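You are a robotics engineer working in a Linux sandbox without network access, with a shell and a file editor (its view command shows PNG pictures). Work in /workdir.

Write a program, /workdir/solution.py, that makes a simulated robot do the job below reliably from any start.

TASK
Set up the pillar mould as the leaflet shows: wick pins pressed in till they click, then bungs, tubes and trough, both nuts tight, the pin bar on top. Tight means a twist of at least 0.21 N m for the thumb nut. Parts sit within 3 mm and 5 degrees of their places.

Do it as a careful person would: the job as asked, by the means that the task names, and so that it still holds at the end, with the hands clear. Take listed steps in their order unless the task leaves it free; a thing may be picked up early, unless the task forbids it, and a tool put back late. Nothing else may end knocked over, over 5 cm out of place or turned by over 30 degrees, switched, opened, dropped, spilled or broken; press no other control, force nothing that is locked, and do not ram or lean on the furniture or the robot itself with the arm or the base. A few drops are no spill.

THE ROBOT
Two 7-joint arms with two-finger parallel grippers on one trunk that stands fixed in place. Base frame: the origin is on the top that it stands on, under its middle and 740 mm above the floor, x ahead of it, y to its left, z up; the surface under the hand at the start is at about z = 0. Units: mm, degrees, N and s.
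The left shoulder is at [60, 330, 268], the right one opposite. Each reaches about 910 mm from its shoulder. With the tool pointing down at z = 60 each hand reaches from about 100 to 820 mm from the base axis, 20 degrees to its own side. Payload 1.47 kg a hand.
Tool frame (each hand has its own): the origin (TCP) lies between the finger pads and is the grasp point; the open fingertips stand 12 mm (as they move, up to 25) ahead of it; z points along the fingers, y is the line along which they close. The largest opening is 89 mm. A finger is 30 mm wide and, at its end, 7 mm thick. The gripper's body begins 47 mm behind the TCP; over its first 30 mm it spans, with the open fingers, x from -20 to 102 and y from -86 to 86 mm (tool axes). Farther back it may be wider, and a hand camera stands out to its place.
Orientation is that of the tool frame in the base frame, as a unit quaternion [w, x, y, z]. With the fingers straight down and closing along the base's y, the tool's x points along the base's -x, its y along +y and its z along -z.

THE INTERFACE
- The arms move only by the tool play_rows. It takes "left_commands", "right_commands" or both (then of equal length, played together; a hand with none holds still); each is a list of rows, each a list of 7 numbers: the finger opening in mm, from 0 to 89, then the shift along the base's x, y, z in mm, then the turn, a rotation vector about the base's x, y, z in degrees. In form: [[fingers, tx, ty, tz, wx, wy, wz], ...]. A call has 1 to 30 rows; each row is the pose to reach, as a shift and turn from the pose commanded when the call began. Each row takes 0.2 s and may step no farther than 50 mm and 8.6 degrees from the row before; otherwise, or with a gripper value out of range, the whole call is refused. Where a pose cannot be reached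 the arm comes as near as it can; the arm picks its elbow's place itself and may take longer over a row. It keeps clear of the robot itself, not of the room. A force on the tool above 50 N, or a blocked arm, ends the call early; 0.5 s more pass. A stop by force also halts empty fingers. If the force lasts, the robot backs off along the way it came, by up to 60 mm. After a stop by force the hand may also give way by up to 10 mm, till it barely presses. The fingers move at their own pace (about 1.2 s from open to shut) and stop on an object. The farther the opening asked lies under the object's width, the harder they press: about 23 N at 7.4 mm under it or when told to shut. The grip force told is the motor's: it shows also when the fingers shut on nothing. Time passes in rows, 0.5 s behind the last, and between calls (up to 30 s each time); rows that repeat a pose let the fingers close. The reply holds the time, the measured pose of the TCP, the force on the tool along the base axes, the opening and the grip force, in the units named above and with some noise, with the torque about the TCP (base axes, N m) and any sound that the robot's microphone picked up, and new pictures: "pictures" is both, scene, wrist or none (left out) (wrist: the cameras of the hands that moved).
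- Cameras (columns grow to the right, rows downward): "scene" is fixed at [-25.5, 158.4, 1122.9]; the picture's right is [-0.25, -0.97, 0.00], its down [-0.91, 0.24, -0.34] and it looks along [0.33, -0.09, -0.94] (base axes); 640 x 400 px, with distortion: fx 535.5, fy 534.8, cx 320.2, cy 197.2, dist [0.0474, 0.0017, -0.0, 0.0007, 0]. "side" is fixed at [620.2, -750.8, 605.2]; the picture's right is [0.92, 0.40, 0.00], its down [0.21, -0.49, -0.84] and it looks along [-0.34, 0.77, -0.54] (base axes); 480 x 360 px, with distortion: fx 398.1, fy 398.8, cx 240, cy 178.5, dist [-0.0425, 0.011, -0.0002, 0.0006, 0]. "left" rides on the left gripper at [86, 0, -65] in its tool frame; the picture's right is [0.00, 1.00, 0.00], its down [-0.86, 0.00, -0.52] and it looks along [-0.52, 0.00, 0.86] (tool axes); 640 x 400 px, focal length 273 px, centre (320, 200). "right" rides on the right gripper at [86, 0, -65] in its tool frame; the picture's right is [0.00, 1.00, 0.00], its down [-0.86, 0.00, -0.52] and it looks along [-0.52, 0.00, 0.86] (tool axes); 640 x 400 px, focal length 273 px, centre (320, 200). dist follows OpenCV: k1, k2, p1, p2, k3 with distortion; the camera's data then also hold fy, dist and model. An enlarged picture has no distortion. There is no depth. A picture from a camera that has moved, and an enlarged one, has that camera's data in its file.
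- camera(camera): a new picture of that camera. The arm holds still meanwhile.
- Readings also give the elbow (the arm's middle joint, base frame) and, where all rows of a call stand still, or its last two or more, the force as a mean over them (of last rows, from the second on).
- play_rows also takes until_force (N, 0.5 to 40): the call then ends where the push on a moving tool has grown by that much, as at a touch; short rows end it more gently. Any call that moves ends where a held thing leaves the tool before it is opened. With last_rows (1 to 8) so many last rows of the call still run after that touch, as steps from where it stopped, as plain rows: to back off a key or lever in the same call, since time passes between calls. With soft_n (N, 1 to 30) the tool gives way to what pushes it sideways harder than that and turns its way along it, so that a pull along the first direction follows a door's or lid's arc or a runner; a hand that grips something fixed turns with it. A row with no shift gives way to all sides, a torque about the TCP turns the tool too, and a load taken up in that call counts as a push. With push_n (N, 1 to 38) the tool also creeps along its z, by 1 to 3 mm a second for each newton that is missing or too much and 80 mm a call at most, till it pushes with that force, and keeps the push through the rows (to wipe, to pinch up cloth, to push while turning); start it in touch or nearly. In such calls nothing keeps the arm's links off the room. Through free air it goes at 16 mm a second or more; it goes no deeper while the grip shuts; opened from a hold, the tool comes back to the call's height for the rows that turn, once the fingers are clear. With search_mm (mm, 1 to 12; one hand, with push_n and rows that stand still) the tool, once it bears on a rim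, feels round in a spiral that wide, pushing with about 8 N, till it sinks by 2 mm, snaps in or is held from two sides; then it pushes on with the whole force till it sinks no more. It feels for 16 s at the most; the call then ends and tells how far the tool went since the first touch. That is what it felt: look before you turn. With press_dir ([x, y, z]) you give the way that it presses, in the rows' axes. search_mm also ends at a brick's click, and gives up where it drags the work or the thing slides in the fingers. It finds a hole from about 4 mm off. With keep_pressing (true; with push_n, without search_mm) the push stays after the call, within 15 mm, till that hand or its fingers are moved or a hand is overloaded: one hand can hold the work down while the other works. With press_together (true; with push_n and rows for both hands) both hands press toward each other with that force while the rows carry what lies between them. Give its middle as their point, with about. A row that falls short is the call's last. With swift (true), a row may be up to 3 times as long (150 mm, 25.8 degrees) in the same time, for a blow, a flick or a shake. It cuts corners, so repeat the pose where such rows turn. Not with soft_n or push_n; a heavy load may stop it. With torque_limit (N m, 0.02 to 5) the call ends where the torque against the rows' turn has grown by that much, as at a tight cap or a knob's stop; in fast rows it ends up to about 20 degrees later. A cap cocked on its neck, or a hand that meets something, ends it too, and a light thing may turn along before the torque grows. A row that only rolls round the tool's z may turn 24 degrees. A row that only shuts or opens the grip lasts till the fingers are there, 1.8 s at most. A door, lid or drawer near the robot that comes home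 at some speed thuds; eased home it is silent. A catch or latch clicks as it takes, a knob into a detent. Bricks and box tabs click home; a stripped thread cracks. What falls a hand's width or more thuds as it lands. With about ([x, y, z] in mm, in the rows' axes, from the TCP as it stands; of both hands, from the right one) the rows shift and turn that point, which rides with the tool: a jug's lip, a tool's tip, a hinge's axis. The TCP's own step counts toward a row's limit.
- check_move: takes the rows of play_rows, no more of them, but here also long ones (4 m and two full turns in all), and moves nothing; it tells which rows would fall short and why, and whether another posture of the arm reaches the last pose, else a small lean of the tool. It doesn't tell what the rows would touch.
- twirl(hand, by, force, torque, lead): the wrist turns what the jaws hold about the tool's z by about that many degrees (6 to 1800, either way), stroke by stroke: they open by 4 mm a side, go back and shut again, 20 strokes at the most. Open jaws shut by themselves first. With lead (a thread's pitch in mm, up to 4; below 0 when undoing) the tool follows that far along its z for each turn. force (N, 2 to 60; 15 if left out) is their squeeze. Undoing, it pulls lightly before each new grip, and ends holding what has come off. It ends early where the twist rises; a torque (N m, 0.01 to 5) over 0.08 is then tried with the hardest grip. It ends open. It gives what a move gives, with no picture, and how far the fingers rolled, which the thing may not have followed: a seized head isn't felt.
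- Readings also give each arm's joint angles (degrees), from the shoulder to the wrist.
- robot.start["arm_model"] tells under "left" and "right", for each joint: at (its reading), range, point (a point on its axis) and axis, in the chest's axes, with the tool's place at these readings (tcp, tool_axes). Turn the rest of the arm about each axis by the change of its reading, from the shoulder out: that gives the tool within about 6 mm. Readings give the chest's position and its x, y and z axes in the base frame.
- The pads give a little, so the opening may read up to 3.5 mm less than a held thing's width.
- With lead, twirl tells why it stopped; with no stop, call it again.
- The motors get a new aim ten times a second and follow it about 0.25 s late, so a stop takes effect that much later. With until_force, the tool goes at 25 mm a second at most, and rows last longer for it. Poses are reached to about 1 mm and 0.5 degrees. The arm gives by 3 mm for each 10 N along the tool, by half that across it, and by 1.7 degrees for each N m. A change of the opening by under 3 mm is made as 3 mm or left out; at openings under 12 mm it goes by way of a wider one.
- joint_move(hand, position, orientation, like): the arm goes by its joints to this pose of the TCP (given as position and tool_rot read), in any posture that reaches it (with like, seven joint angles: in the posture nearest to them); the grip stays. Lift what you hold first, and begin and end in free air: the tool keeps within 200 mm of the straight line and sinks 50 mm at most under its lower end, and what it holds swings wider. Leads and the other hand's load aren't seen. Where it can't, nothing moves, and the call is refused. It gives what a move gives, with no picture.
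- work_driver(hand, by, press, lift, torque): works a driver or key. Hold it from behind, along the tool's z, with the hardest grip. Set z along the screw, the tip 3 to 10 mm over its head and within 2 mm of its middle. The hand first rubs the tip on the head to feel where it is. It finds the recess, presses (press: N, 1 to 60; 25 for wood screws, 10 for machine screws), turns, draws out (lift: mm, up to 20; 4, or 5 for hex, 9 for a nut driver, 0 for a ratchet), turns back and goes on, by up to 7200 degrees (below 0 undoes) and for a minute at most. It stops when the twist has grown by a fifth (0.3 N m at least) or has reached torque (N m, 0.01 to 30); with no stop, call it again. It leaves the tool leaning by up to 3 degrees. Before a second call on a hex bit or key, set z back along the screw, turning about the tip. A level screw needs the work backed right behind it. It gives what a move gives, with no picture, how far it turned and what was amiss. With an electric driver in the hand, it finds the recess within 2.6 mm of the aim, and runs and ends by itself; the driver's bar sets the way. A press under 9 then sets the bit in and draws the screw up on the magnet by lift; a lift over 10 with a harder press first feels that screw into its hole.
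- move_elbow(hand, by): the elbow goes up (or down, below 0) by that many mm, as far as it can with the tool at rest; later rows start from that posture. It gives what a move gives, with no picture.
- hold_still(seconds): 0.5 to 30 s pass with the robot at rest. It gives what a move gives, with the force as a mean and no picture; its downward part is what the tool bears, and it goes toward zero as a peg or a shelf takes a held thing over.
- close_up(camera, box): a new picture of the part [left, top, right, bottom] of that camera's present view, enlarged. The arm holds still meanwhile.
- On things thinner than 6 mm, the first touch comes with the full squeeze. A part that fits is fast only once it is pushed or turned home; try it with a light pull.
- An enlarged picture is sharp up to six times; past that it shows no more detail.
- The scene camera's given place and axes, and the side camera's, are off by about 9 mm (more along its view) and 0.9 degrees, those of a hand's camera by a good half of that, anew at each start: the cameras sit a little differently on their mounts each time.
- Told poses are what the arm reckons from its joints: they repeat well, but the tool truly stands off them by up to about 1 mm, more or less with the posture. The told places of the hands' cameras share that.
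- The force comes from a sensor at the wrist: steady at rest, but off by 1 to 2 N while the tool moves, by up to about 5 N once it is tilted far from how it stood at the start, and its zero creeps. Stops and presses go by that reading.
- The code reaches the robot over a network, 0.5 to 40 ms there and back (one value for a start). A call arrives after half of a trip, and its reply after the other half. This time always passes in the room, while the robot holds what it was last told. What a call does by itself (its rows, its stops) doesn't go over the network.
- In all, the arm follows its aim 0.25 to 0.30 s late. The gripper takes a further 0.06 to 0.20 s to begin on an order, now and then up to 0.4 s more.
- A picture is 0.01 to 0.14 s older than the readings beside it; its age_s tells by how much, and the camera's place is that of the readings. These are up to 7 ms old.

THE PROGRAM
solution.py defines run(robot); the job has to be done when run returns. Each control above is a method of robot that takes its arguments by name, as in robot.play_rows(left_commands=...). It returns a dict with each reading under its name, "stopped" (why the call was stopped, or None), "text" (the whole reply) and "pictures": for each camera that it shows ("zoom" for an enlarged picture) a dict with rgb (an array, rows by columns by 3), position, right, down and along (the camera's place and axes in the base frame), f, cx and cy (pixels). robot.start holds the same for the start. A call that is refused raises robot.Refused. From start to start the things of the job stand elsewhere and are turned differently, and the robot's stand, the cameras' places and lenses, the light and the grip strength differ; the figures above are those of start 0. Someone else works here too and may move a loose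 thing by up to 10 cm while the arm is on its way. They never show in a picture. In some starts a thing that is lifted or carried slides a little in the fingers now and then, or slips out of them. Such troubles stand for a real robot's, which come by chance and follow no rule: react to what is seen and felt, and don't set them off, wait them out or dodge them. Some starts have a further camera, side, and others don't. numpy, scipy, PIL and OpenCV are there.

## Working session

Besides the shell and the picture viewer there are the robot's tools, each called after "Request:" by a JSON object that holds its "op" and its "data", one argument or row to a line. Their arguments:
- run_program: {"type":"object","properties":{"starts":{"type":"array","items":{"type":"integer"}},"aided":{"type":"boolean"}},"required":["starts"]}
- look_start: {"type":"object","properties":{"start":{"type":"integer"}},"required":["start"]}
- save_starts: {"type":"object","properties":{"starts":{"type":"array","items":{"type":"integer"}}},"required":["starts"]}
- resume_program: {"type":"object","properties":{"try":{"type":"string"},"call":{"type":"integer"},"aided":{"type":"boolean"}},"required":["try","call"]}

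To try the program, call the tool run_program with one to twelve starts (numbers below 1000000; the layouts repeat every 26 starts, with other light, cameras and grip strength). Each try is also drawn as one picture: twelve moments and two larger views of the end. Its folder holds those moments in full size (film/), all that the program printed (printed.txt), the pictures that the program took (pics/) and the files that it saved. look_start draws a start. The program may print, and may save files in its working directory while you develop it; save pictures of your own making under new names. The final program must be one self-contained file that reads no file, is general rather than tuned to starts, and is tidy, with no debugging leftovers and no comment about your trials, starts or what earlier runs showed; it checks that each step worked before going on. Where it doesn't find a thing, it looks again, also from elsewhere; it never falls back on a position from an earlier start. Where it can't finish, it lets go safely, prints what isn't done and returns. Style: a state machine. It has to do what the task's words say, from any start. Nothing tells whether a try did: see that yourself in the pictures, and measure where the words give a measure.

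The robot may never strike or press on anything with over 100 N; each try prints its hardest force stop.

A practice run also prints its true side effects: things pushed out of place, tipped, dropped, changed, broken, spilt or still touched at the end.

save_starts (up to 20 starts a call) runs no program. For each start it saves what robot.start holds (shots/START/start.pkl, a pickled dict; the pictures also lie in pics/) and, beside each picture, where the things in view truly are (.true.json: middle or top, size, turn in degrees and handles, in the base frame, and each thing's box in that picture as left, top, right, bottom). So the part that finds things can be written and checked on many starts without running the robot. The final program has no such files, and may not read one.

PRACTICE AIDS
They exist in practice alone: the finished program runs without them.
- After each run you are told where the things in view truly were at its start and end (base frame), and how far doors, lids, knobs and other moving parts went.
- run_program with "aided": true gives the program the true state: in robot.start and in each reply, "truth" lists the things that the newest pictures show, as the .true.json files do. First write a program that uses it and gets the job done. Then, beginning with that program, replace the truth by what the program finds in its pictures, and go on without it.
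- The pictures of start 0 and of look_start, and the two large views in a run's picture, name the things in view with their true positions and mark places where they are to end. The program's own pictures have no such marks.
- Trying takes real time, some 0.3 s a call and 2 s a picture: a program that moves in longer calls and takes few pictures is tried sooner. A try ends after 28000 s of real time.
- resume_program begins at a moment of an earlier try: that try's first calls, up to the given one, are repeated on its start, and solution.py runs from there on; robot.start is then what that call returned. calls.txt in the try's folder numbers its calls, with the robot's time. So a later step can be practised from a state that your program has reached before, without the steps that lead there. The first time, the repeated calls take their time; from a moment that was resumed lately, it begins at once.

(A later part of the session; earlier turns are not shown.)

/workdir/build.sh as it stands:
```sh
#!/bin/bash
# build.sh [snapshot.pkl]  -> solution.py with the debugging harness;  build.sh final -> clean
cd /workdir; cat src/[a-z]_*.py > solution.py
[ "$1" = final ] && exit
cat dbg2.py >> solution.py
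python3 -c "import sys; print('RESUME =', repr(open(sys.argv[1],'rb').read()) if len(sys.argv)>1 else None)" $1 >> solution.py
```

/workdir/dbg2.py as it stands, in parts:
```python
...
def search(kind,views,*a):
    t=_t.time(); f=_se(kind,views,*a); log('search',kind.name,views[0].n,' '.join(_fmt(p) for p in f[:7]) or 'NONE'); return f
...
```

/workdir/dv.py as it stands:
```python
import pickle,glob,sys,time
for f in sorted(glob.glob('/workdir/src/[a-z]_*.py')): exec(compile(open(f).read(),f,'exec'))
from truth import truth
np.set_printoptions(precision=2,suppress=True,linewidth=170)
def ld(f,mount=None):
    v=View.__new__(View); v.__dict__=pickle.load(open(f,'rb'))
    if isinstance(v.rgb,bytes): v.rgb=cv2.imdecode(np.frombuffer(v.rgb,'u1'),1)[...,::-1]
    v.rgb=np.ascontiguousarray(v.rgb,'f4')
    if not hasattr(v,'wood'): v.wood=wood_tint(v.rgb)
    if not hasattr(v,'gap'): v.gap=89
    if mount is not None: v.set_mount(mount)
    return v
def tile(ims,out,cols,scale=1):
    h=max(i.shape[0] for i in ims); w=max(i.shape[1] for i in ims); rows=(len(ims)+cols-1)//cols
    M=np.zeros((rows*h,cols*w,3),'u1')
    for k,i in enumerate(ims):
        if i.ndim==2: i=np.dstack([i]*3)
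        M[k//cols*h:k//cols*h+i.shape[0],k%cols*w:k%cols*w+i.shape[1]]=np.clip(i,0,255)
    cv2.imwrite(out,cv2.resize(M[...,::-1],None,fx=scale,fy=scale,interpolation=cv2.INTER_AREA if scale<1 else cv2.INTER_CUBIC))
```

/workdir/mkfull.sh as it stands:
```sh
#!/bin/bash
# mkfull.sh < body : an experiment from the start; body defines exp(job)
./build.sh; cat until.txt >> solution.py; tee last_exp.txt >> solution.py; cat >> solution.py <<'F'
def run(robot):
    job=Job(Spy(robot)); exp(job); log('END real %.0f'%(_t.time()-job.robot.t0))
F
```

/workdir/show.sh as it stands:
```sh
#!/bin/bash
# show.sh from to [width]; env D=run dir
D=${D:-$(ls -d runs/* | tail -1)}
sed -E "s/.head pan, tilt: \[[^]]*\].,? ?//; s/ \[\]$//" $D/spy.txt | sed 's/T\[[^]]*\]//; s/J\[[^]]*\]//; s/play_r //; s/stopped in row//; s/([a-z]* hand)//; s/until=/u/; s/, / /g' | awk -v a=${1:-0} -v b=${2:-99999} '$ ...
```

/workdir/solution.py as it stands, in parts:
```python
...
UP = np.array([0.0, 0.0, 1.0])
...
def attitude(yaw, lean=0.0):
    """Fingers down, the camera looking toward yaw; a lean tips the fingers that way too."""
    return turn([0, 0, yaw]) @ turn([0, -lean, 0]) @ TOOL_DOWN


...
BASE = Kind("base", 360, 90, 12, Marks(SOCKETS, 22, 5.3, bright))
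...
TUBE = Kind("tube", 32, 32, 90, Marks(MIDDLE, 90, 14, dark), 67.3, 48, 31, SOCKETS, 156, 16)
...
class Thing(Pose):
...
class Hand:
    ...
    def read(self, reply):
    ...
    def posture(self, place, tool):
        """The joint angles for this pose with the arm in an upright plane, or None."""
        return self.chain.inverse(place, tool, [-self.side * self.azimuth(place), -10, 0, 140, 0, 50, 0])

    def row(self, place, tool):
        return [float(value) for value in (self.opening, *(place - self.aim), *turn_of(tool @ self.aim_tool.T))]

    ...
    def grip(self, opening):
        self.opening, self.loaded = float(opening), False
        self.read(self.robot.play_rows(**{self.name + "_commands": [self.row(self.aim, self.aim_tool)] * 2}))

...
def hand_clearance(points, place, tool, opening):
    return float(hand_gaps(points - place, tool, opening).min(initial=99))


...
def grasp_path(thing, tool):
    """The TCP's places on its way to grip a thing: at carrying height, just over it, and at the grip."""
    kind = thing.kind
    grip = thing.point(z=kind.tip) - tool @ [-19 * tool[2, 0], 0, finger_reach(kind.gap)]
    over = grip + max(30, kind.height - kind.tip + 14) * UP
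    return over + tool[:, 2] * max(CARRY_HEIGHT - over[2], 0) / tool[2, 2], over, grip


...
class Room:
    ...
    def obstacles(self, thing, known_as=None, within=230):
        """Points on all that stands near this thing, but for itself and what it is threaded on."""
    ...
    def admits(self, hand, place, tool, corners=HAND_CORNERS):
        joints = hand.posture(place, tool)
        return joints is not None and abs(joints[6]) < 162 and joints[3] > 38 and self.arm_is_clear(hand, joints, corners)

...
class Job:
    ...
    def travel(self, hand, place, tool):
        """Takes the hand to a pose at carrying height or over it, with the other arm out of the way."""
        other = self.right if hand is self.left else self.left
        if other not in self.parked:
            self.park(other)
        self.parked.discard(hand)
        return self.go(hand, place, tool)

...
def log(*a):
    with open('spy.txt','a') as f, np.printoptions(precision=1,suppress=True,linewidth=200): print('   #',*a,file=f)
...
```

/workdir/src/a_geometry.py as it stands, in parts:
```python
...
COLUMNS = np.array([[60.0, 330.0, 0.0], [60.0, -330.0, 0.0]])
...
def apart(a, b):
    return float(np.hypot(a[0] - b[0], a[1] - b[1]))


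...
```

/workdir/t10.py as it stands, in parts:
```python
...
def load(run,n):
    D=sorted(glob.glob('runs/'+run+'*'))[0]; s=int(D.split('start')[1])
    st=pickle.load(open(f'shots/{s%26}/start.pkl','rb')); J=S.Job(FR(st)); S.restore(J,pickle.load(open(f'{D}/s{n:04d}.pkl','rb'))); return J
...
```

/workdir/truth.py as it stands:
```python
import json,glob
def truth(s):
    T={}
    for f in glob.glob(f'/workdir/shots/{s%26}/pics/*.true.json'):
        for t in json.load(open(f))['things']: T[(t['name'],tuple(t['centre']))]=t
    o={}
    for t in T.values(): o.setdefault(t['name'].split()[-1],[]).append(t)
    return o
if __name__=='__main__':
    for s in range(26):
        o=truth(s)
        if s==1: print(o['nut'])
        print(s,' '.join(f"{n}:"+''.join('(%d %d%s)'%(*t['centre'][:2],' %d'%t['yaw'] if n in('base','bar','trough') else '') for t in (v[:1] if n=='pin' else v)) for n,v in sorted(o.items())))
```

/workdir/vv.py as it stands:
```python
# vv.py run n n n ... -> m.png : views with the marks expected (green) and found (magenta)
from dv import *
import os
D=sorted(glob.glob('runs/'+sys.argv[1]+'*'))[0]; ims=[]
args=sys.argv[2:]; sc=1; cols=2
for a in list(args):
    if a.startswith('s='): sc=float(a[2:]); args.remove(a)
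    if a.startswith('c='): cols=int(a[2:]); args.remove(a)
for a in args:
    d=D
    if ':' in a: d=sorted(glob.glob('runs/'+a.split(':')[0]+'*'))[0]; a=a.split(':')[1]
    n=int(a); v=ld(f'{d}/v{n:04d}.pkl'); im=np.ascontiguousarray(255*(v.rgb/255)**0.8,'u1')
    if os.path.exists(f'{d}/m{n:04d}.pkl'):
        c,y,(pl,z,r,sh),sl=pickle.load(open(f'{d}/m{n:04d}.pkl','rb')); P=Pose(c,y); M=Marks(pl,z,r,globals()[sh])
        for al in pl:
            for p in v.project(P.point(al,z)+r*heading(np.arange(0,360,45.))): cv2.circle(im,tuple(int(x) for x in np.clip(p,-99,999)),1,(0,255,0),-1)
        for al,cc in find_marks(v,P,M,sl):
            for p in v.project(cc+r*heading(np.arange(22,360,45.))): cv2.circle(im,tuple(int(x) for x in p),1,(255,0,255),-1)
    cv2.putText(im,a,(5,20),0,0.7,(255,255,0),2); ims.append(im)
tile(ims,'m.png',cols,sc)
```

View /workdir/m.png

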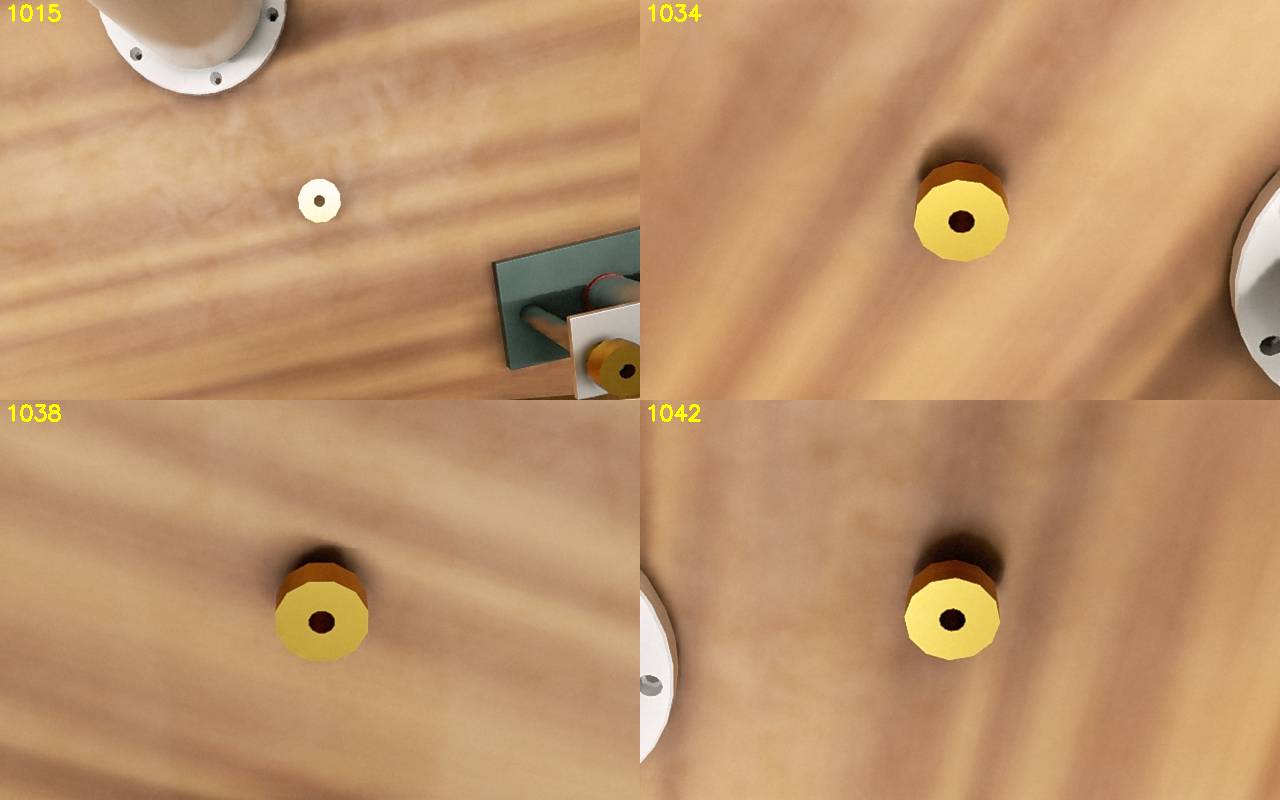

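```bash
cd /workdir && grep -h -B12 "meet the robot" runs/0[34]*/spy.txt | grep -E "PLAN|meet the robot" | sed -E 's/ real.*//; s/spot \(.*//; s/.*would fall short: /    /; s/the arm would meet the robot.s body;//; s/no clear posture reaches the last pose from here/NOPOST/' | cut -c1-200; echo; grep -h "PLAN" runs/0[34]*/spy.txt | python3 -c "
import sys,re,numpy as np
for l in sorted(set(sys.stdin)):
    m=re.search(r'PLAN (\w+) \S+ (\w+) \((\S+) (\S+) .*?lean (\S+) yaw (\S+) .* room (\S+)',l)
    if m:
        d=np.hypot(float(m[3])-60,abs(float(m[4]))-330)
        if d<135: print(m[1],m[2],m[3],m[4],'d%.0f'%d,'lean',m[5],'yaw',m[6],'room',m[7])
" | sort -u; python3 - <<'E'
import json,glob
for s in range(26):
    try: t=json.load(open(glob.glob(f'/workdir/shots/{s}/pics/*scene.true.json')[0]))
    except Exception as e: print(s,e); continue
    if s==0: print(str(t)[:600])
E
```

```text
312 play_r l until=3 t477.8 [139.2, 424.1, 50.8] F[-0.1, -1.5, 1.7] T[0.13, -0.14, -0.09] g42.4 J[-16, -32, -6, 179, -23, 61, 161] ["left hand out of reach, approached as far as the arm can: row 6 (ro
341 play_r l t551.9 [77.0, 233.8, 65.3] F[-0.6, 0.1, 0.0] T[0.0, -0.07, -0.04] g42.0 J[72, -32, 6, 175, 5, 67, -1] ["left hand out of reach, approached as far as the arm can: row 1 (row 1:  short by 4
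345 play_r l t558.0 [76.9, 233.8, 47.1] F[-0.7, 0.1, -0.4] T[0.01, -0.08, -0.05] g21.6 J[56, -29, 27, 176, 15, 63, -9] ["left hand out of reach, approached as far as the arm can: row 3 (row 3:  short 
   # PLAN bung 100.0 left (14.0 241.5 0 0.0) lean 30.0 yaw 60 135 room 14.0 
441 play_r l t711.1 [34.0, 81.3, 285.0] F[0.5, 0.0, -0.1] T[0.02, 0.05, 0.03] g24.0 J[88, -21, 14, 127, -5, 101, -20] ["left hand out of reach, approached as far as the arm can: row 5 (row 5:  short b
   # PLAN bung 100.0 left (14.0 241.5 0 0.0) lean 40.0 yaw 120 135 room 9.0 
    row 2, 3 (row 2:  short by 22.0 mm and 0.0 degrees; NOPOST)"]
   # PLAN bung 50.0 left (-7.0 121.0 0 0.0) lean -15.0 yaw 150 210 room 14.0 
   # PLAN bung 50.0 left (-76.0 107.5 0 0.0) lean 0.0 yaw 60 119 room 14.0 spot None
389 play_r l t609.7 [3.0, 105.7, 285.0] F[0.6, -0.2, 0.2] T[0.03, 0.1, 0.0] g41.6 J[70, -56, 22, 146, 18, 88, -38] ["left hand out of reach, approached as far as the arm can: row 6 (row 6:  short by 4
121 play_r l until=4.0 t224.0 [241.8, 421.5, 46.4] F[0.3, 0.2, 0.1] T[-0.04, 0.03, -0.01] g24.0 J[-42, -36, 25, 181, 26, 35, -5] ["left hand out of reach, approached as far as the arm can: row 2 (row 
122 play_r l until=3 t224.9 [241.6, 421.4, 46.3] F[0.1, 0.2, 0.2] T[-0.04, 0.01, -0.01] g24.0 J[-42, -36, 25, 181, 26, 35, -5] ["left hand out of reach, approached as far as the arm can: row 2 (row 2:
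    row 1, 2 (row 1:  short by 95.0 mm and 0.0 degrees; another posture of the arm reaches the last pose)"]
   # PLAN tube -50.0 right (136.5 -251.0 0 0.0) lean -30.0 yaw 345 195 room 8.2 
    row 3 (row 3:  short by 17.0 mm and 0.0 degrees; NOPOST)"]
   # PLAN tube -50.0 right (136.5 -251.0 0 0.0) lean -30.0 yaw 105 195 room 7.2 
    row 3 (row 3:  short by 14.0 mm and 0.0 degrees; NOPOST; it does with the tool turned by [-25.0, 12.0, -11.0] degrees about the base axes)"]
   # PLAN tube -100.0 right (99.0 -411.5 0 0.0) lean 30.0 yaw 120 135 room 9.1 
    row 3 (row 3:  short by 24.0 mm and 0.0 degrees; NOPOST)"]
   # PLAN tube -100.0 right (99.0 -411.5 0 0.0) lean 30.0 yaw 90 135 room 9.1 
    row 2, 3 (row 2:  short by 11.0 mm and 0.0 degrees; NOPOST)"]
   # PLAN tube -100.0 right (99.0 -411.5 0 0.0) lean 30.0 yaw 150 135 room 6.4 
    row 2, 3 (row 2:  short by 31.0 mm and 0.0 degrees; NOPOST)"]
   # PLAN tube -100.0 right (99.0 -411.5 0 0.0) lean 40.0 yaw 120 135 room 9.1 
    row 3 (row 3:  short by 12.0 mm and 0.0 degrees; NOPOST; it does with the tool turned by [6.0, -10.0, -10.0] degrees about the base axes)"]
   # PLAN tube -100.0 right (99.0 -411.5 0 0.0) lean 40.0 yaw 90 135 room 8.2 
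    row 2, 3 (row 2:  short by 8.0 mm and 0.0 degrees; NOPOST; it does with the tool turned by [0.0, 11.0, 10.0] degrees about the base axes)"]
   # PLAN tube -100.0 right (99.0 -411.5 0 0.0) lean 40.0 yaw 150 135 room 4.8 
    row 2, 3 (row 2:  short by 24.0 mm and 0.0 degrees; NOPOST)"]
   # PLAN tube -100.0 right (99.0 -411.5 0 0.0) lean 40.0 yaw 60 135 room 2.4 
    row 2, 3 (row 2:  short by 30.0 mm and 0.0 degrees; NOPOST)"]

bung left 101.0 203.0 d133 lean -30.0 yaw 0 room 14.0
bung left 101.0 207.5 d129 lean 30.0 yaw 105 room 14.0
bung left 122.0 217.0 d129 lean -30.0 yaw 0 room 12.9
bung left 122.0 217.5 d128 lean -30.0 yaw 0 room 14.0
bung left 122.0 218.0 d128 lean -30.0 yaw 0 room 14.0
bung left 135.1 425.2 d121 lean 30.0 yaw 240 room 14.0
bung left 138.5 423.0 d122 lean -30.0 yaw 345 room 14.0
bung left 14.0 241.5 d100 lean 30.0 yaw 60 room 14.0
bung left 14.0 241.5 d100 lean 40.0 yaw 120 room 9.0
bung left 147.5 422.0 d127 lean -30.0 yaw 345 room 14.0
bung left 147.5 422.5 d127 lean -30.0 yaw 345 room 14.0
bung left 155.0 267.0 d114 lean 30.0 yaw 135 room 13.6
bung left 158.0 261.0 d120 lean 30.0 yaw 135 room 14.0
bung left 188.0 330.5 d128 lean 30.0 yaw 180 room 14.0
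bung left 189.5 329.0 d130 lean 30.0 yaw 180 room 14.0
bung left 189.5 332.5 d130 lean -30.0 yaw 300 room 14.0
bung left 77.0 237.5 d94 lean 30.0 yaw 105 room 11.7
bung left 96.3 206.3 d129 lean 30.0 yaw 105 room 14.0
nut right 98.5 -231.0 d106 lean 30.0 yaw 255 room 14.0
pin left 153.3 409.3 d122 lean 15.0 yaw 240 room 9.5
pin left 154.4 411.9 d125 lean 15.0 yaw 254 room 14.0
pin left 163.8 372.0 d112 lean -30.0 yaw 315 room 14.0
pin left 164.2 371.4 d112 lean -30.0 yaw 314 room 14.0
pin left 173.7 331.2 d114 lean 15.0 yaw 179 room 7.5
pin left 174.2 334.7 d114 lean 15.0 yaw 180 room 7.6
pin left 174.5 334.8 d115 lean 15.0 yaw 180 room 7.6
pin left 184.8 296.1 d129 lean 15.0 yaw 134 room 14.0
pin left 186.0 295.0 d131 lean 15.0 yaw 135 room 14.0
pin left 186.5 295.5 d131 lean 15.0 yaw 135 room 14.0
pin left 189.4 298.2 d133 lean -15.0 yaw 298 room 11.5
pin left 191.7 338.0 d132 lean 15.0 yaw 178 room 14.0
tube right 127.5 -216.0 d132 lean 15.0 yaw 240 room 14.0
tube right 136.5 -251.0 d110 lean -30.0 yaw 105 room 7.2
tube right 136.5 -251.0 d110 lean -30.0 yaw 345 room 8.2
tube right 136.5 -251.0 d110 lean 30.0 yaw 225 room 14.0
tube right 99.0 -411.5 d90 lean 30.0 yaw 120 room 9.1
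tube right 99.0 -411.5 d90 lean 30.0 yaw 150 room 6.4
tube right 99.0 -411.5 d90 lean 30.0 yaw 90 room 9.1
tube right 99.0 -411.5 d90 lean 40.0 yaw 120 room 9.1
tube right 99.0 -411.5 d90 lean 40.0 yaw 150 room 4.8
tube right 99.0 -411.5 d90 lean 40.0 yaw 60 room 2.4
tube right 99.0 -411.5 d90 lean 40.0 yaw 90 room 8.2
{'time_s': 0.0, 'things': [{'name': 'mould base', 'centre': [340.0, 82.0, 63.0], 'size': [360.0, 90.0, 126.0], 'yaw': -94.0, 'tilt': 0, 'foot_top_z': [0.0, 126.0], 'box': [221, 184, 391, 252]}, {'name': 'bung', 'centre': [264.0, 533.0, 10.0], 'size': [34.0, 34.0, 20.0], 'yaw': 72.0, 'tilt': 0, 'foot_top_z': [0.0, 20.0], 'box': [92, 295, 111, 313]}, {'name': 'mould tube', 'centre': [315.0, -405.0, 45.0], 'size': [32.0, 32.0, 90.0], 'yaw': -96.0, 'tilt': 0, 'foot_top_z': [0.0, 90.0], 'box': [510, 155, 540, 185]}, {'name': 'bung', 'centre': [337.0, 425.0, 10.0], 'size': [34.0, 34.0, 20.0], 'yaw':
```

```bash
cd /workdir && cat t7.py; python3 vv.py 049_start71 953 960 967 906 c=2 s=1
```

```text
from dv import *
class FR:
    def __init__(s,st): s.start=st
def room_of(s):
    T=truth(s); st=pickle.load(open(f'shots/{s}/start.pkl','rb')); J=Job(FR(st)); R=J.room
    P=lambda t,k,z=0: Thing(at(t['centre'],z),t['yaw']%180,k)
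    R.base=P(T['base'][0],BASE); by=R.base.centre[1]
    R.edge=525 if by<-50 else 625 if by<40 else 725 if by<140 else 825
    R.leaflet=Thing(np.array([max(R.base.centre[0]+175,max(t['centre'][0] for k in('tube','bung','nut') for t in T.get(k,[]) if abs(t['centre'][1]-by)<230 or k=='x' ) +30 if False else 0),by,0]),90,LEAFLET)
    for k in (BUNG,TUBE,TROUGH,BAR,NUT): R.loose+=[P(t,k) for t in T.get(k.name,[])]
    pins=np.array([t['centre'] for t in T['pin']]); yaw=T['pin'][0]['yaw']%180; al=(pins-pins[0])@heading(yaw)
    c=pins[0]+heading(yaw)*(al.max()-80); R.block=Thing(at(c,0),yaw,BLOCK)
    R.loose+=[Thing(R.block.point(a,6),yaw,PIN) for a in BLOCK.marks.places]
    return J
for s in map(int,sys.argv[1:]):
    J=room_of(s); R=J.room; out=[]; t=time.time()
    for k in ORDER:
        o=''
        for slot in sorted(k.slots,key=TURNS.get(k)):
            for _ in range(5):
                if not any(x.kind is k for x in R.loose): R.fitted.add((k,slot)); break
                p=J.planner.make_room(k) or J.planner.plan(k,slot)
                if not p: o+=' FAIL'+str([x.centre[:2] for x in R.loose if x.kind is k]); R.fitted.add((k,slot)); break
                o+=' '+(p.thing.kind.name.upper() if p.thing.kind is not k else '')+p.hand.name[0]+(f'{p.lean:+.0f}' if p.lean else '')+(f'/{p.room:.0f}' if p.room<10 else '')
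                th=p.thing; R.loose.remove(th)
                if p.spot: R.loose.append(p.spot); o+=f'>{apart(p.spot.centre,th.centre):.0f}'
                else: R.fitted.add((k,slot)); break
        out.append(k.name[:2]+':'+o)
    print(s,'|'.join(out),'%.0fs'%(time.time()-t),flush=True)
```

View /workdir/m.png

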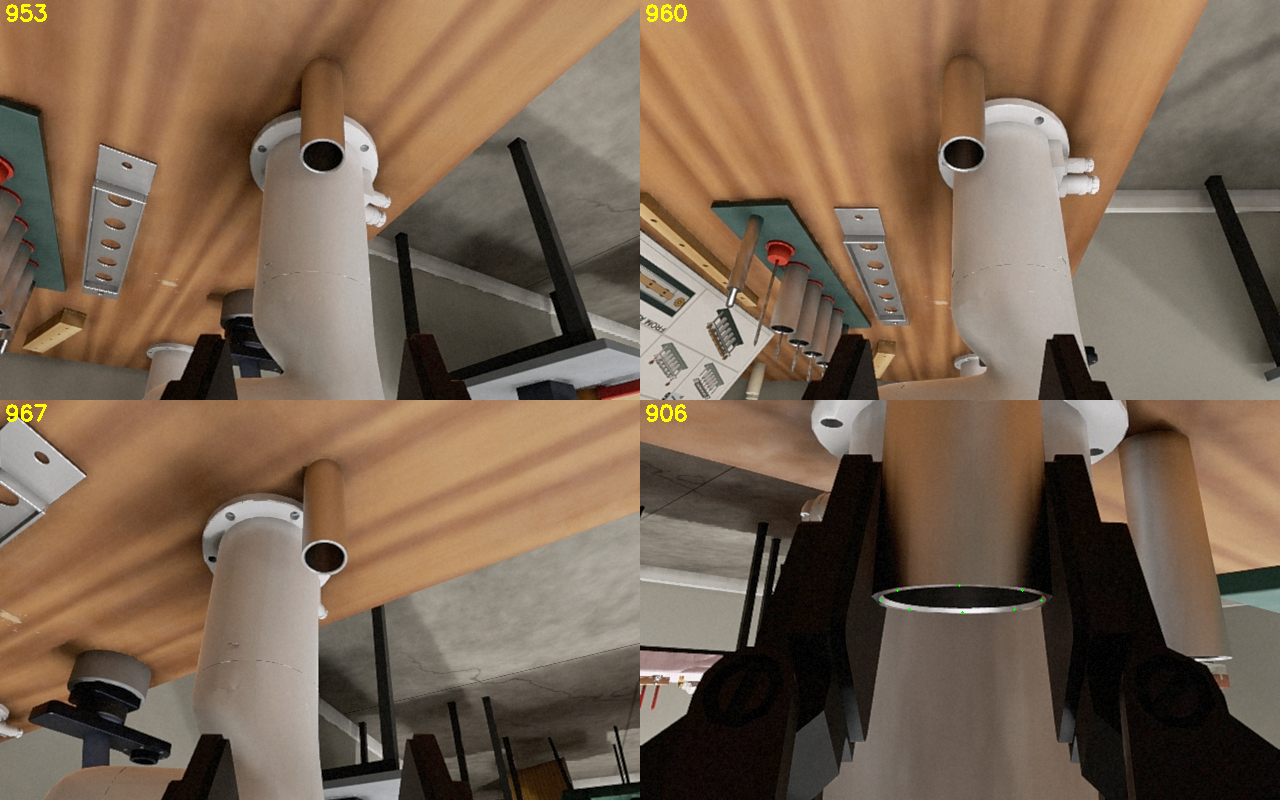

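```bash
cd /workdir && cat > t42.py <<'E'
from dv import *
for s in range(26):
    T=truth(s); o=[]
    for k,ts in T.items():
        for t in ts:
            c=t['centre']; d=min(apart(c,col) for col in COLUMNS); m=np.hypot(c[0],c[1])
            if k in('bung','tube','nut','pin') and (d<118 or m<135): o.append(f'{k}({c[0]:.0f},{c[1]:.0f}) d{d:.0f} m{m:.0f}')
    print(s,o)
E
timeout 100 python3 t42.py; cat until.txt; cat mkexp.sh; cat dbg2.py | head -120
```

```text
0 []
1 []
2 []
3 ['tube(118,-31) d305 m122']
4 []
5 []
6 []
7 []
8 ['bung(73,240) d91 m251']
9 []
10 ['bung(155,372) d104 m403']
11 ['bung(153,264) d114 m305', 'bung(8,244) d100 m244']
12 ['bung(71,71) d259 m100', 'tube(110,-71) d264 m131']
13 []
14 ['bung(160,288) d108 m329']
15 []
16 ['bung(75,234) d97 m246', 'tube(73,-224) d107 m236']
17 ['bung(155,393) d114 m422', 'tube(92,51) d281 m105']
18 ['tube(108,62) d272 m125']
19 ['bung(100,-30) d303 m104', 'tube(136,-253) d108 m287', 'tube(98,-413) d91 m424']
20 ['tube(91,-49) d283 m103']
21 ['pin(163,371) d111 m405', 'pin(176,332) d116 m376']
22 []
23 ['bung(107,254) d89 m276']
24 ['bung(161,272) d116 m316', 'tube(79,-69) d262 m105']
25 ['bung(-11,123) d219 m123', 'tube(53,-72) d258 m89']
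def until(job,cond,state=None):
    state=state or job.choose
    while state and not (state==job.choose and cond()):
        try: state=state()
        except Slipped: state=job.recover
#!/bin/bash
# mkexp.sh snapshot.pkl < body : an experiment on top of the program; body defines exp(job)
./build.sh $1; cat until.txt >> solution.py; tee last_exp.txt >> solution.py; cat >> solution.py <<'F'
def run(robot):
    job=Job(Spy(robot)); restore(job,_p.loads(RESUME)); exp(job)
F


# ======== debugging harness (not part of the final program)
import pickle as _p, time as _t, traceback as _tb
def log(*a):
    with open('spy.txt','a') as f, np.printoptions(precision=1,suppress=True,linewidth=200): print('   #',*a,file=f)
class Spy:
    def __init__(s,r): s._r=r; s.start=r.start; s.Refused=r.Refused; s.n=0; s.t0=_t.time()
    def __getattr__(s,name):
        f=getattr(s._r,name)
        def g(**k):
            s.n+=1
            try: r=f(**k)
            except Exception as e:
                open('spy.txt','a').write(f'{s.n} {name} REFUSED {e}\n'); raise
            h='left' if 'left_commands' in k or 'left' in (k.get('hand'),k.get('camera')) else 'right'
            extra=[l[:260].replace('the force on the tool changed by as much as was asked; the commanded pose now lies on the row\'s line, as far along as the tool got','TOUCH') for l in r['text'].split('\n') if not l.startswith(('left_','right_','chest','clock','left joints','right joints','head pan','hardest press','stops so far','taken','every row')) and 'of its own' not in l]
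            opts=''.join(f' {a[:5]}={b}' for a,b in k.items() if not a.endswith('commands') and a not in('hand','camera','box','position','orientation','like'))
            s_=f"{s.n} {name[:6]} {h[0]}{opts}"
            if h+'_position' in r and name not in('camera','close_up','check_move'): s_+=f" t{r['clock']} {r[h+'_position']} F{r[h+'_force']} T{r[h+'_wrist_torque']} g{r[h+'_finger_gap']} J{[round(x) for x in r[h+'_joint angles']]}"
            if r.get('truth') and name in('camera','close_up'): _p.dump(r['truth'],open(f't{s.n:04d}.pkl','wb'))
            open('spy.txt','a').write(s_+(f' {extra}' if extra else '')+'\n')
            return r
        return g
_look=Hand.look
def _look2(self,*a,**k):
    v=_look(self,*a,**k); d=dict(v.__dict__); d['rgb']=cv2.imencode('.jpg',v.rgb[...,::-1].astype('u1'),[1,96,cv2.IMWRITE_JPEG_SAMPLING_FACTOR,0x111111])[1].tobytes()
    v.n=self.robot.n; _p.dump(d,open(f'v{v.n:04d}.pkl','wb')); return v
Hand.look=_look2
def _fmt(p): return None if p is None else f'({p.centre[0]:.1f} {p.centre[1]:.1f} {p.centre[2]:.0f} {p.yaw:.1f})'
_fm=find_marks
def find_marks(view,pose,marks,slack):
    f=_fm(view,pose,marks,slack)
    _p.dump((pose.centre,pose.yaw,(marks.places,marks.z,marks.radius,marks.shade.__name__),slack),open(f'm{view.n:04d}.pkl','wb'))
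    log('marks',view.n,f'r{marks.radius}',' '.join('%d:%.1f,%.1f'%(a,*(c-pose.point(a))[:2]) for a,c in f) or 'NONE'); return f
_se=search
def search(kind,views,*a):
    t=_t.time(); f=_se(kind,views,*a); log('search',kind.name,views[0].n,' '.join(_fmt(p) for p in f[:7]) or 'NONE'); return f
_lo=locate
def locate(kind,views,centre,half,st):
    f=_lo(kind,views,centre,half,st); log('NOTE' if half<100 or not f else '','locate',kind.name,[v.n for v in views],' '.join('%.0f,%.0f,%.0f/%.0f'%(*t.middle(),t.tilt() if isinstance(t,Fallen) else 0) for t in f[:3]) or 'NONE'); return f
_pt=pointedness
def pointedness(v,e,o):
    r=_pt(v,e,o); _p.dump((e,o),open(f'e{v.n:04d}.pkl','wb')); log('NOTE pt',v.n,'%.1f'%r); return r
def _trace(name):
    f=getattr(Job,name)
    def g(self,*a,**k):
        r=f(self,*a,**k); P=self.plan
        if name=='choose' and r and P: log('PLAN',P.thing.kind.name,self.slot,P.hand.name,_fmt(P.thing),'lean',P.lean,'yaw %.0f %.0f room %.1f'%(P.yaw,P.end_yaw,P.room),'spot',_fmt(P.spot),'real %.0f'%(_t.time()-self.robot.t0),type(P).__name__,'end %.0f'%P.end_lean)
        if name=='lift': log('hold',self.hold.centre,'%.2f'%self.hold.yaw)
        if name=='has_slid' and r: log('NOTE slid')
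        if name=='reseat': log('NOTE reseat',self.slot,r.__name__)
        if name=='sound_out_pin': log('NOTE out %.1f'%np.linalg.norm(self.hold.centre))
        if name=='calibrate': log('mount',a[0].mount,_fmt(self.room.base),self.room.edge)
        if name in STATES:
            log('>',name,'->',getattr(r,'__name__',r))
            _p.dump(self.snapshot(getattr(r,'__name__',None)),open(f's{self.robot.n:04d}.pkl','wb'))
        return r
    g.__name__=name; setattr(Job,name,g)
STATES=[n for n in 'survey choose approach grasp lift set_down slide carry feed press tighten let_go check inspect look_again recover reseat hunt take_up stand shove tell_ends'.split() if hasattr(Job,n)]
for _n in STATES+['has_slid','press_tip','sound_out_pin','calibrate']:
    if hasattr(Job,_n): _trace(_n)
def _snap(self,state):
    R=self.room; T=lambda t: None if t is None else (t.centre,t.yaw,t.kind.name if hasattr(t,'kind') else None,getattr(t,'axis',None),getattr(t,'sure',False))
    return dict(state=state,base=T(R.base),block=T(R.block),leaflet=T(R.leaflet),edge=R.edge,loose=[T(t) for t in R.loose],fitted=[(k.name,s) for k,s in R.fitted],
                hands=[(h.mount,h.wood,h.opening,h in self.parked) for h in self.hands])
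Job.snapshot=_snap
def restore(job,d):
    K={k.name:k for k in (BASE,BLOCK,LEAFLET)+ORDER}; R=job.room
    T=lambda t: None if t is None else Fallen(t[0],t[1],K[t[2]],*t[3:]) if len(t)>3 and t[3] is not None else Thing(t[0],t[1],K.get(t[2],LEAFLET))
    R.base,R.block,R.leaflet,R.edge=T(d['base']),T(d['block']),T(d['leaflet']),d['edge']; R.loose=[T(t) for t in d['loose']]; R.fitted={(K[k],s) for k,s in d['fitted']}
    for h,(m,w,o,p) in zip(job.hands,d['hands']):
        h.mount,h.wood,h.opening=m,w,o
        if p: job.parked.add(h)
def run(robot):
    job=Job(Spy(robot))
    if RESUME:
        restore(job,_p.loads(RESUME)); job.survey=lambda: job.choose
    job.run(); log('END real %.0f'%(_t.time()-job.robot.t0))

_follow=Hand.follow
def _follow2(self,reply,place,tool,straight=True):
    way=place-self.aim; r=_follow(self,reply,place,tool,straight)
    if r: open('miss.txt','a').write(' '.join('%.2f'%x for x in (self.robot.n,self.side,straight,*way,*(self.place-place),*place))+'\n')
    return r
Hand.follow=_follow2
```

```bash
cd /workdir && ./mkfull.sh <<'E'
def exp(job):
    job.room.edge=600; job.parked.add(job.left); h=job.right
    for xy,yaws in (((98,-413),(75,90,105,120,135)),((78,-408),(90,105,120))):
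      for yaw in yaws:
        t=Thing(np.array([*xy,0.]),0,TUBE); tool=attitude(yaw,40)
        if not job.travel(h,grasp_path(t,tool)[0],tool): log('no travel',xy,yaw); continue
        h.grip(48)
        for lean in (30,40,47,55,62):
            o=[]
            for up in (0,10):
                tool=attitude(yaw,lean); high,over,grip=grasp_path(t,tool)
                r=job.robot.check_move(right_commands=[h.row(p,tool) for p in (high,over,grip+up*UP)])['text']
                m=re.search(r'\(row (\d).*short by (\S+)',r); o.append(m.groups() if m else 'ok')
            j=h.posture(grip,tool); log('NOTE',xy,yaw,lean,o,None if j is None else j.round(),job.room.admits(h,grip,tool),job.room.admits(h,high,tool), '%.0f'%hand_clearance(job.room.obstacles(t),grip,tool,48))
E
sed -i 's/^def run(robot):\n    job=Job(Spy(robot)); exp/&/' solution.py; python3 - <<'E'
import re
s=open('/workdir/solution.py').read()
s=s.replace("job.room.edge=600;","job.room.edge=600; job.room.base=Thing(np.array([350.,0,0]),90,BASE);")
open('/workdir/solution.py','w').write(s)
E
```

```text
(no output)
```

Request:
{"op": "run_program", "data": {
  "starts": [19]
}}

```text
start 19: the program ran to its end; ended at 26 s after 101 calls; force stops 0; side effects: none; picture: runs/050_start19/film.png
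truly, at the start (base frame, mm): mould base middle [330.0, -87.0, 63.0], turned -87.0 degrees; bung middle [100.0, -30.0, 10.0], turned 26.0 degrees; mould tube middle [291.0, -430.0, 45.0], turned 32.0 degrees; bung middle [147.0, 77.0, 10.0], turned 141.0 degrees; mould tube middle [446.0, -376.0, 45.0], turned 43.0 degrees; bung middle [406.0, 359.0, 10.0], turned -160.0 degrees; mould tube middle [136.0, -253.0, 45.0], turned -118.0 degrees; bung middle [498.0, 260.0, 10.0], turned 12.0 degrees; mould tube middle [417.0, -517.0, 45.0], turned 69.0 degrees; bung middle [132.0, 169.0, 10.0], turned -154.0 degrees; mould tube middle [98.0, -413.0, 45.0], turned 86.0 degrees; pouring trough middle [226.0, -77.0, 8.0], turned -91.0 degrees; pin bar middle [456.0, -147.0, 8.0], turned -89.0 degrees; wick pin middle [324.0, 357.0, 74.0], turned 70.0 degrees; wick pin middle [310.0, 319.0, 74.0], turned 70.0 degrees; wick pin middle [298.0, 279.0, 74.0], turned 70.0 degrees
truly, at the end (base frame, mm): mould base middle [330.0, -87.0, 63.0], turned -87.0 degrees; bung middle [100.0, -30.0, 10.0], turned 26.0 degrees; mould tube middle [291.0, -430.0, 45.0], turned 32.0 degrees; bung middle [147.0, 77.0, 10.0], turned 141.0 degrees; mould tube middle [446.0, -376.0, 45.0], turned 43.0 degrees; bung middle [406.0, 359.0, 10.0], turned -160.0 degrees; mould tube middle [136.0, -253.0, 45.0], turned -118.0 degrees; bung middle [498.0, 260.0, 10.0], turned 12.0 degrees; mould tube middle [417.0, -517.0, 45.0], turned 69.0 degrees; bung middle [132.0, 169.0, 10.0], turned -154.0 degrees; mould tube middle [98.0, -413.0, 45.0], turned 86.0 degrees; pouring trough middle [226.0, -77.0, 8.0], turned -91.0 degrees; pin bar middle [456.0, -147.0, 8.0], turned -89.0 degrees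; wick pin middle [324.0, 357.0, 74.0], turned 70.0 degrees; wick pin middle [310.0, 319.0, 74.0], turned 70.0 degrees; wick pin middle [298.0, 279.0, 74.0], turned 70.0 degrees
```

```bash
cd /workdir && grep -E "NOTE|no travel" runs/050_start19/spy.txt | cut -c6-170
```

```text
NOTE (98, -413) 75 30 [('2', '21.0'), ('2', '21.0')] [-88. -44.  -0. 176.   9.  77.  13.] True True 4
NOTE (98, -413) 75 40 [('2', '15.0'), ('2', '15.0')] [-90. -28.  -0. 169.  10.  78.   9.] True True 6
NOTE (98, -413) 75 47 [('2', '13.0'), ('2', '13.0')] [-92. -17.  -0. 165.  10.  79.   7.] True True 6
NOTE (98, -413) 75 55 [('2', '8.0'), ('2', '8.0')] [-93.  -7.  -0. 159.  10.  82.   6.] True True 9
NOTE (98, -413) 75 62 [('2', '4.0'), ('2', '4.0')] [-94.   2.  -0. 154.  10.  85.   4.] True True 11
NOTE (98, -413) 90 30 [('2', '7.0'), ('2', '7.0')] [-79. -42.  -0. 175.   5.  77.   8.] True True 11
NOTE (98, -413) 90 40 [('2', '5.0'), ('2', '5.0')] [-81. -25.  -0. 168.   6.  77.   6.] True True 9
NOTE (98, -413) 90 47 [('3', '24.0'), ('3', '17.0')] [-82. -15.  -0. 163.   6.  79.   5.] True True 10
NOTE (98, -413) 90 55 ['ok', 'ok'] [-82.  -5.  -0. 157.   6.  83.   4.] True True 13
NOTE (98, -413) 90 62 ['ok', 'ok'] [-83.   3.  -0. 152.   6.  86.   3.] True True 17
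NOTE (98, -413) 105 30 ['ok', 'ok'] [-71. -40.  -0. 174.   2.  76.   3.] True True 17
NOTE (98, -413) 105 40 ['ok', 'ok'] [-71. -24.  -0. 167.   2.  77.   2.] True True 16
NOTE (98, -413) 105 47 ['ok', 'ok'] [-72. -14.  -0. 162.   2.  80.   2.] True True 17
NOTE (98, -413) 105 55 ['ok', 'ok'] [-72.  -4.  -0. 156.   2.  83.   1.] True True 20
NOTE (98, -413) 105 62 ['ok', 'ok'] [-72.   4.  -0. 151.   2.  86.   1.] True True 24
NOTE (98, -413) 120 30 [('3', '12.0'), 'ok'] [-62. -40.   0. 174.  -1.  76.  -2.] True True 18
NOTE (98, -413) 120 40 [('3', '8.0'), 'ok'] [-62. -24.   0. 167.  -1.  77.  -1.] True True 17
NOTE (98, -413) 120 47 [('3', '5.0'), 'ok'] [-62. -14.   0. 162.  -1.  80.  -1.] True True 18
NOTE (98, -413) 120 55 ['ok', 'ok'] [-62.  -4.   0. 156.  -1.  83.  -1.] True True 21
NOTE (98, -413) 120 62 ['ok', 'ok'] [-62.   4.   0. 151.  -1.  86.  -1.] True True 24
NOTE (98, -413) 135 30 [('2', '14.0'), ('2', '14.0')] [-54. -41.   0. 174.  -5.  76.  -7.] True True 13
NOTE (98, -413) 135 40 [('2', '10.0'), ('2', '10.0')] [-53. -25.   0. 167.  -5.  77.  -5.] True True 12
NOTE (98, -413) 135 47 [('2', '7.0'), ('2', '7.0')] [-52. -15.   0. 162.  -5.  79.  -4.] True True 13
NOTE (98, -413) 135 55 [('3', '38.0'), ('3', '28.0')] [-51.  -5.   0. 157.  -5.  83.  -3.] True True 16
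NOTE (98, -413) 135 62 [('3', '3.0'), 'ok'] [-51.   4.   0. 152.  -5.  86.  -2.] True True 19
NOTE (78, -408) 90 30 [('2', '11.0'), ('2', '11.0')] [-85. -44.  -0. 176.   3.  78.   4.] True True 7
NOTE (78, -408) 90 40 [('2', '8.0'), ('2', '8.0')] [-86. -27.  -0. 169.   3.  78.   3.] True True 5
NOTE (78, -408) 90 47 [('2', '4.0'), ('2', '4.0')] [-86. -17.  -0. 164.   3.  80.   2.] True True 5
NOTE (78, -408) 90 55 [('3', '29.0'), ('3', '21.0')] [-86.  -6.  -0. 159.   3.  83.   2.] True True 9
NOTE (78, -408) 90 62 ['ok', 'ok'] [-87.   2.  -0. 154.   3.  86.   1.] True True 13
NOTE (78, -408) 105 30 [('2', '15.0'), ('2', '15.0')] [-76. -44.   0. 176.  -0.  78.  -1.] True True 8
NOTE (78, -408) 105 40 [('2', '11.0'), ('2', '11.0')] [-76. -27.   0. 169.  -0.  78.  -0.] True True 6
NOTE (78, -408) 105 47 [('2', '8.0'), ('2', '8.0')] [-76. -17.   0. 164.  -0.  80.  -0.] True True 7
NOTE (78, -408) 105 55 [('2', '4.0'), ('2', '4.0')] [-76.  -6.   0. 158.  -0.  83.  -0.] True True 10
NOTE (78, -408) 105 62 [('3', '6.0'), ('3', '5.0')] [-76.   3.   0. 153.  -0.  86.  -0.] True True 14
NOTE (78, -408) 120 30 [('2', '29.0'), ('2', '29.0')] [-67. -45.   0. 176.  -3.  78.  -5.] True True 5
NOTE (78, -408) 120 40 [('2', '23.0'), ('2', '23.0')] [-66. -28.   0. 169.  -4.  78.  -4.] True True 4
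NOTE (78, -408) 120 47 [('2', '18.0'), ('2', '18.0')] [-65. -17.   0. 164.  -4.  80.  -3.] True True 4
NOTE (78, -408) 120 55 [('2', '13.0'), ('2', '13.0')] [-65.  -6.   0. 159.  -4.  83.  -2.] True True 7
NOTE (78, -408) 120 62 [('2', '9.0'), ('2', '9.0')] [-64.   2.   0. 154.  -4.  86.  -2.] True True 11
```

```bash
cd /workdir && D=runs/049_start70 ./show.sh 168 260 190 | grep -v -E "hold_s|joint_|NOTE pt" | head -70; python3 vv.py 049_start70 191 200 203 206 c=2 s=1
```

```text
   # > hunt -> choose
   # PLAN pin 100.0 left (303.2 208.9 14 79.5) lean 8 yaw 259 325 room 2.4 spot (489.0 181.2 18 145.0) real 310 Rescue end 8
   # > choose -> take_up
170 l t292.1 [356.9 377.0 285.1] F[0.1 -0.1 -0.3]  g17.9 
174 l u4.0 t301.1 [308.6 238.8 136.8] F[0.4 -0.2 0.3]  g17.9 
175 l u4.0 t304.7 [308.7 238.7 63.3] F[0.3 -0.4 0.2]  g17.9 
176 l u3 t308.3 [309.2 238.7 39.1] F[-0.1 0.1 0.7]  g17.9  [' 14 : TOUCH']
177 l t309.0 [309.2 238.6 39.0] F[-2.3 0.0 6.3]  g17.9 
178 l t310.8 [309.5 238.3 38.4] F[1.0 0.9 3.9]  g4.0 
179 l t312.2 [309.2 238.3 67.7] F[-0.1 -0.1 -0.6]  g4.0 
180 l t313.9 [309.0 238.0 284.1] F[0.0 0.0 -0.2]  g4.0 
   # > take_up -> stand
183 l u4.0 t323.6 [464.2 198.4 136.3] F[0.1 -0.3 0.0]  g4.0 
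184 l u4.0 t327.0 [464.2 198.9 67.5] F[0.1 0.4 0.0]  g4.0 
185 l u2.5 t330.7 [465.1 198.9 41.9] F[0.6 0.0 -0.3]  g0.0  [' 14 : TOUCH']
186 l t332.2 [465.2 198.9 41.9] F[0.6 -0.1 -0.3]  g24.1 
187 l t334.2 [464.0 199.1 285.6] F[0.3 0.3 0.0]  g24.1 
   # > recover -> hunt
190 l t343.5 [387.3 142.7 284.8] F[0.0 0.2 0.0]  g69.9 
   #  locate pin [191 194 197] 475,234,3/90 510,180,29/90 512,130,30/89
   # NOTE locate pin [200 203 206] 475,232,3/90 510,189,29/90
   # > hunt -> choose
   # PLAN pin 100.0 left (473.9 299.8 2 -88.8) lean 0 yaw -89 328 room 1.7 spot (115.0 -9.2 18 327.7) real 429 Rescue end 0
   # > choose -> take_up
219 l t409.4 [443.5 337.5 285.0] F[0.3 0.4 0.0]  g11.6 
223 l u4.0 t418.3 [476.1 210.1 137.9] F[0.5 0.1 0.1]  g11.6 
224 l u4.0 t422.4 [475.8 210.2 49.8] F[-0.4 0.1 0.1]  g11.6 
225 l u3 t425.6 [476.6 209.8 29.7] F[-0.2 0.0 -0.1]  g11.6  [' 13 : TOUCH']
226 l t427.5 [475.2 210.1 284.9] F[0.2 0.0 -0.2]  g11.6 
   # > take_up -> hunt
229 l t435.5 [400.3 152.7 284.5] F[-0.4 -0.1 0.1]  g69.5 
   #  locate pin [230 233 236] 475,232,2/90 515,166,22/100
   # NOTE locate pin [239 242 245] 475,234,3/90 511,179,30/91
   # > hunt -> choose
   # PLAN pin 100.0 left (473.9 301.1 2 -88.8) lean 0 yaw 91 508 room 1.7 spot (115.0 -9.2 18 327.7) real 517 Rescue end 0
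   # > choose -> take_up
258 l t497.5 [443.8 338.9 285.1] F[-0.1 0.1 0.0]  g12.0 
```

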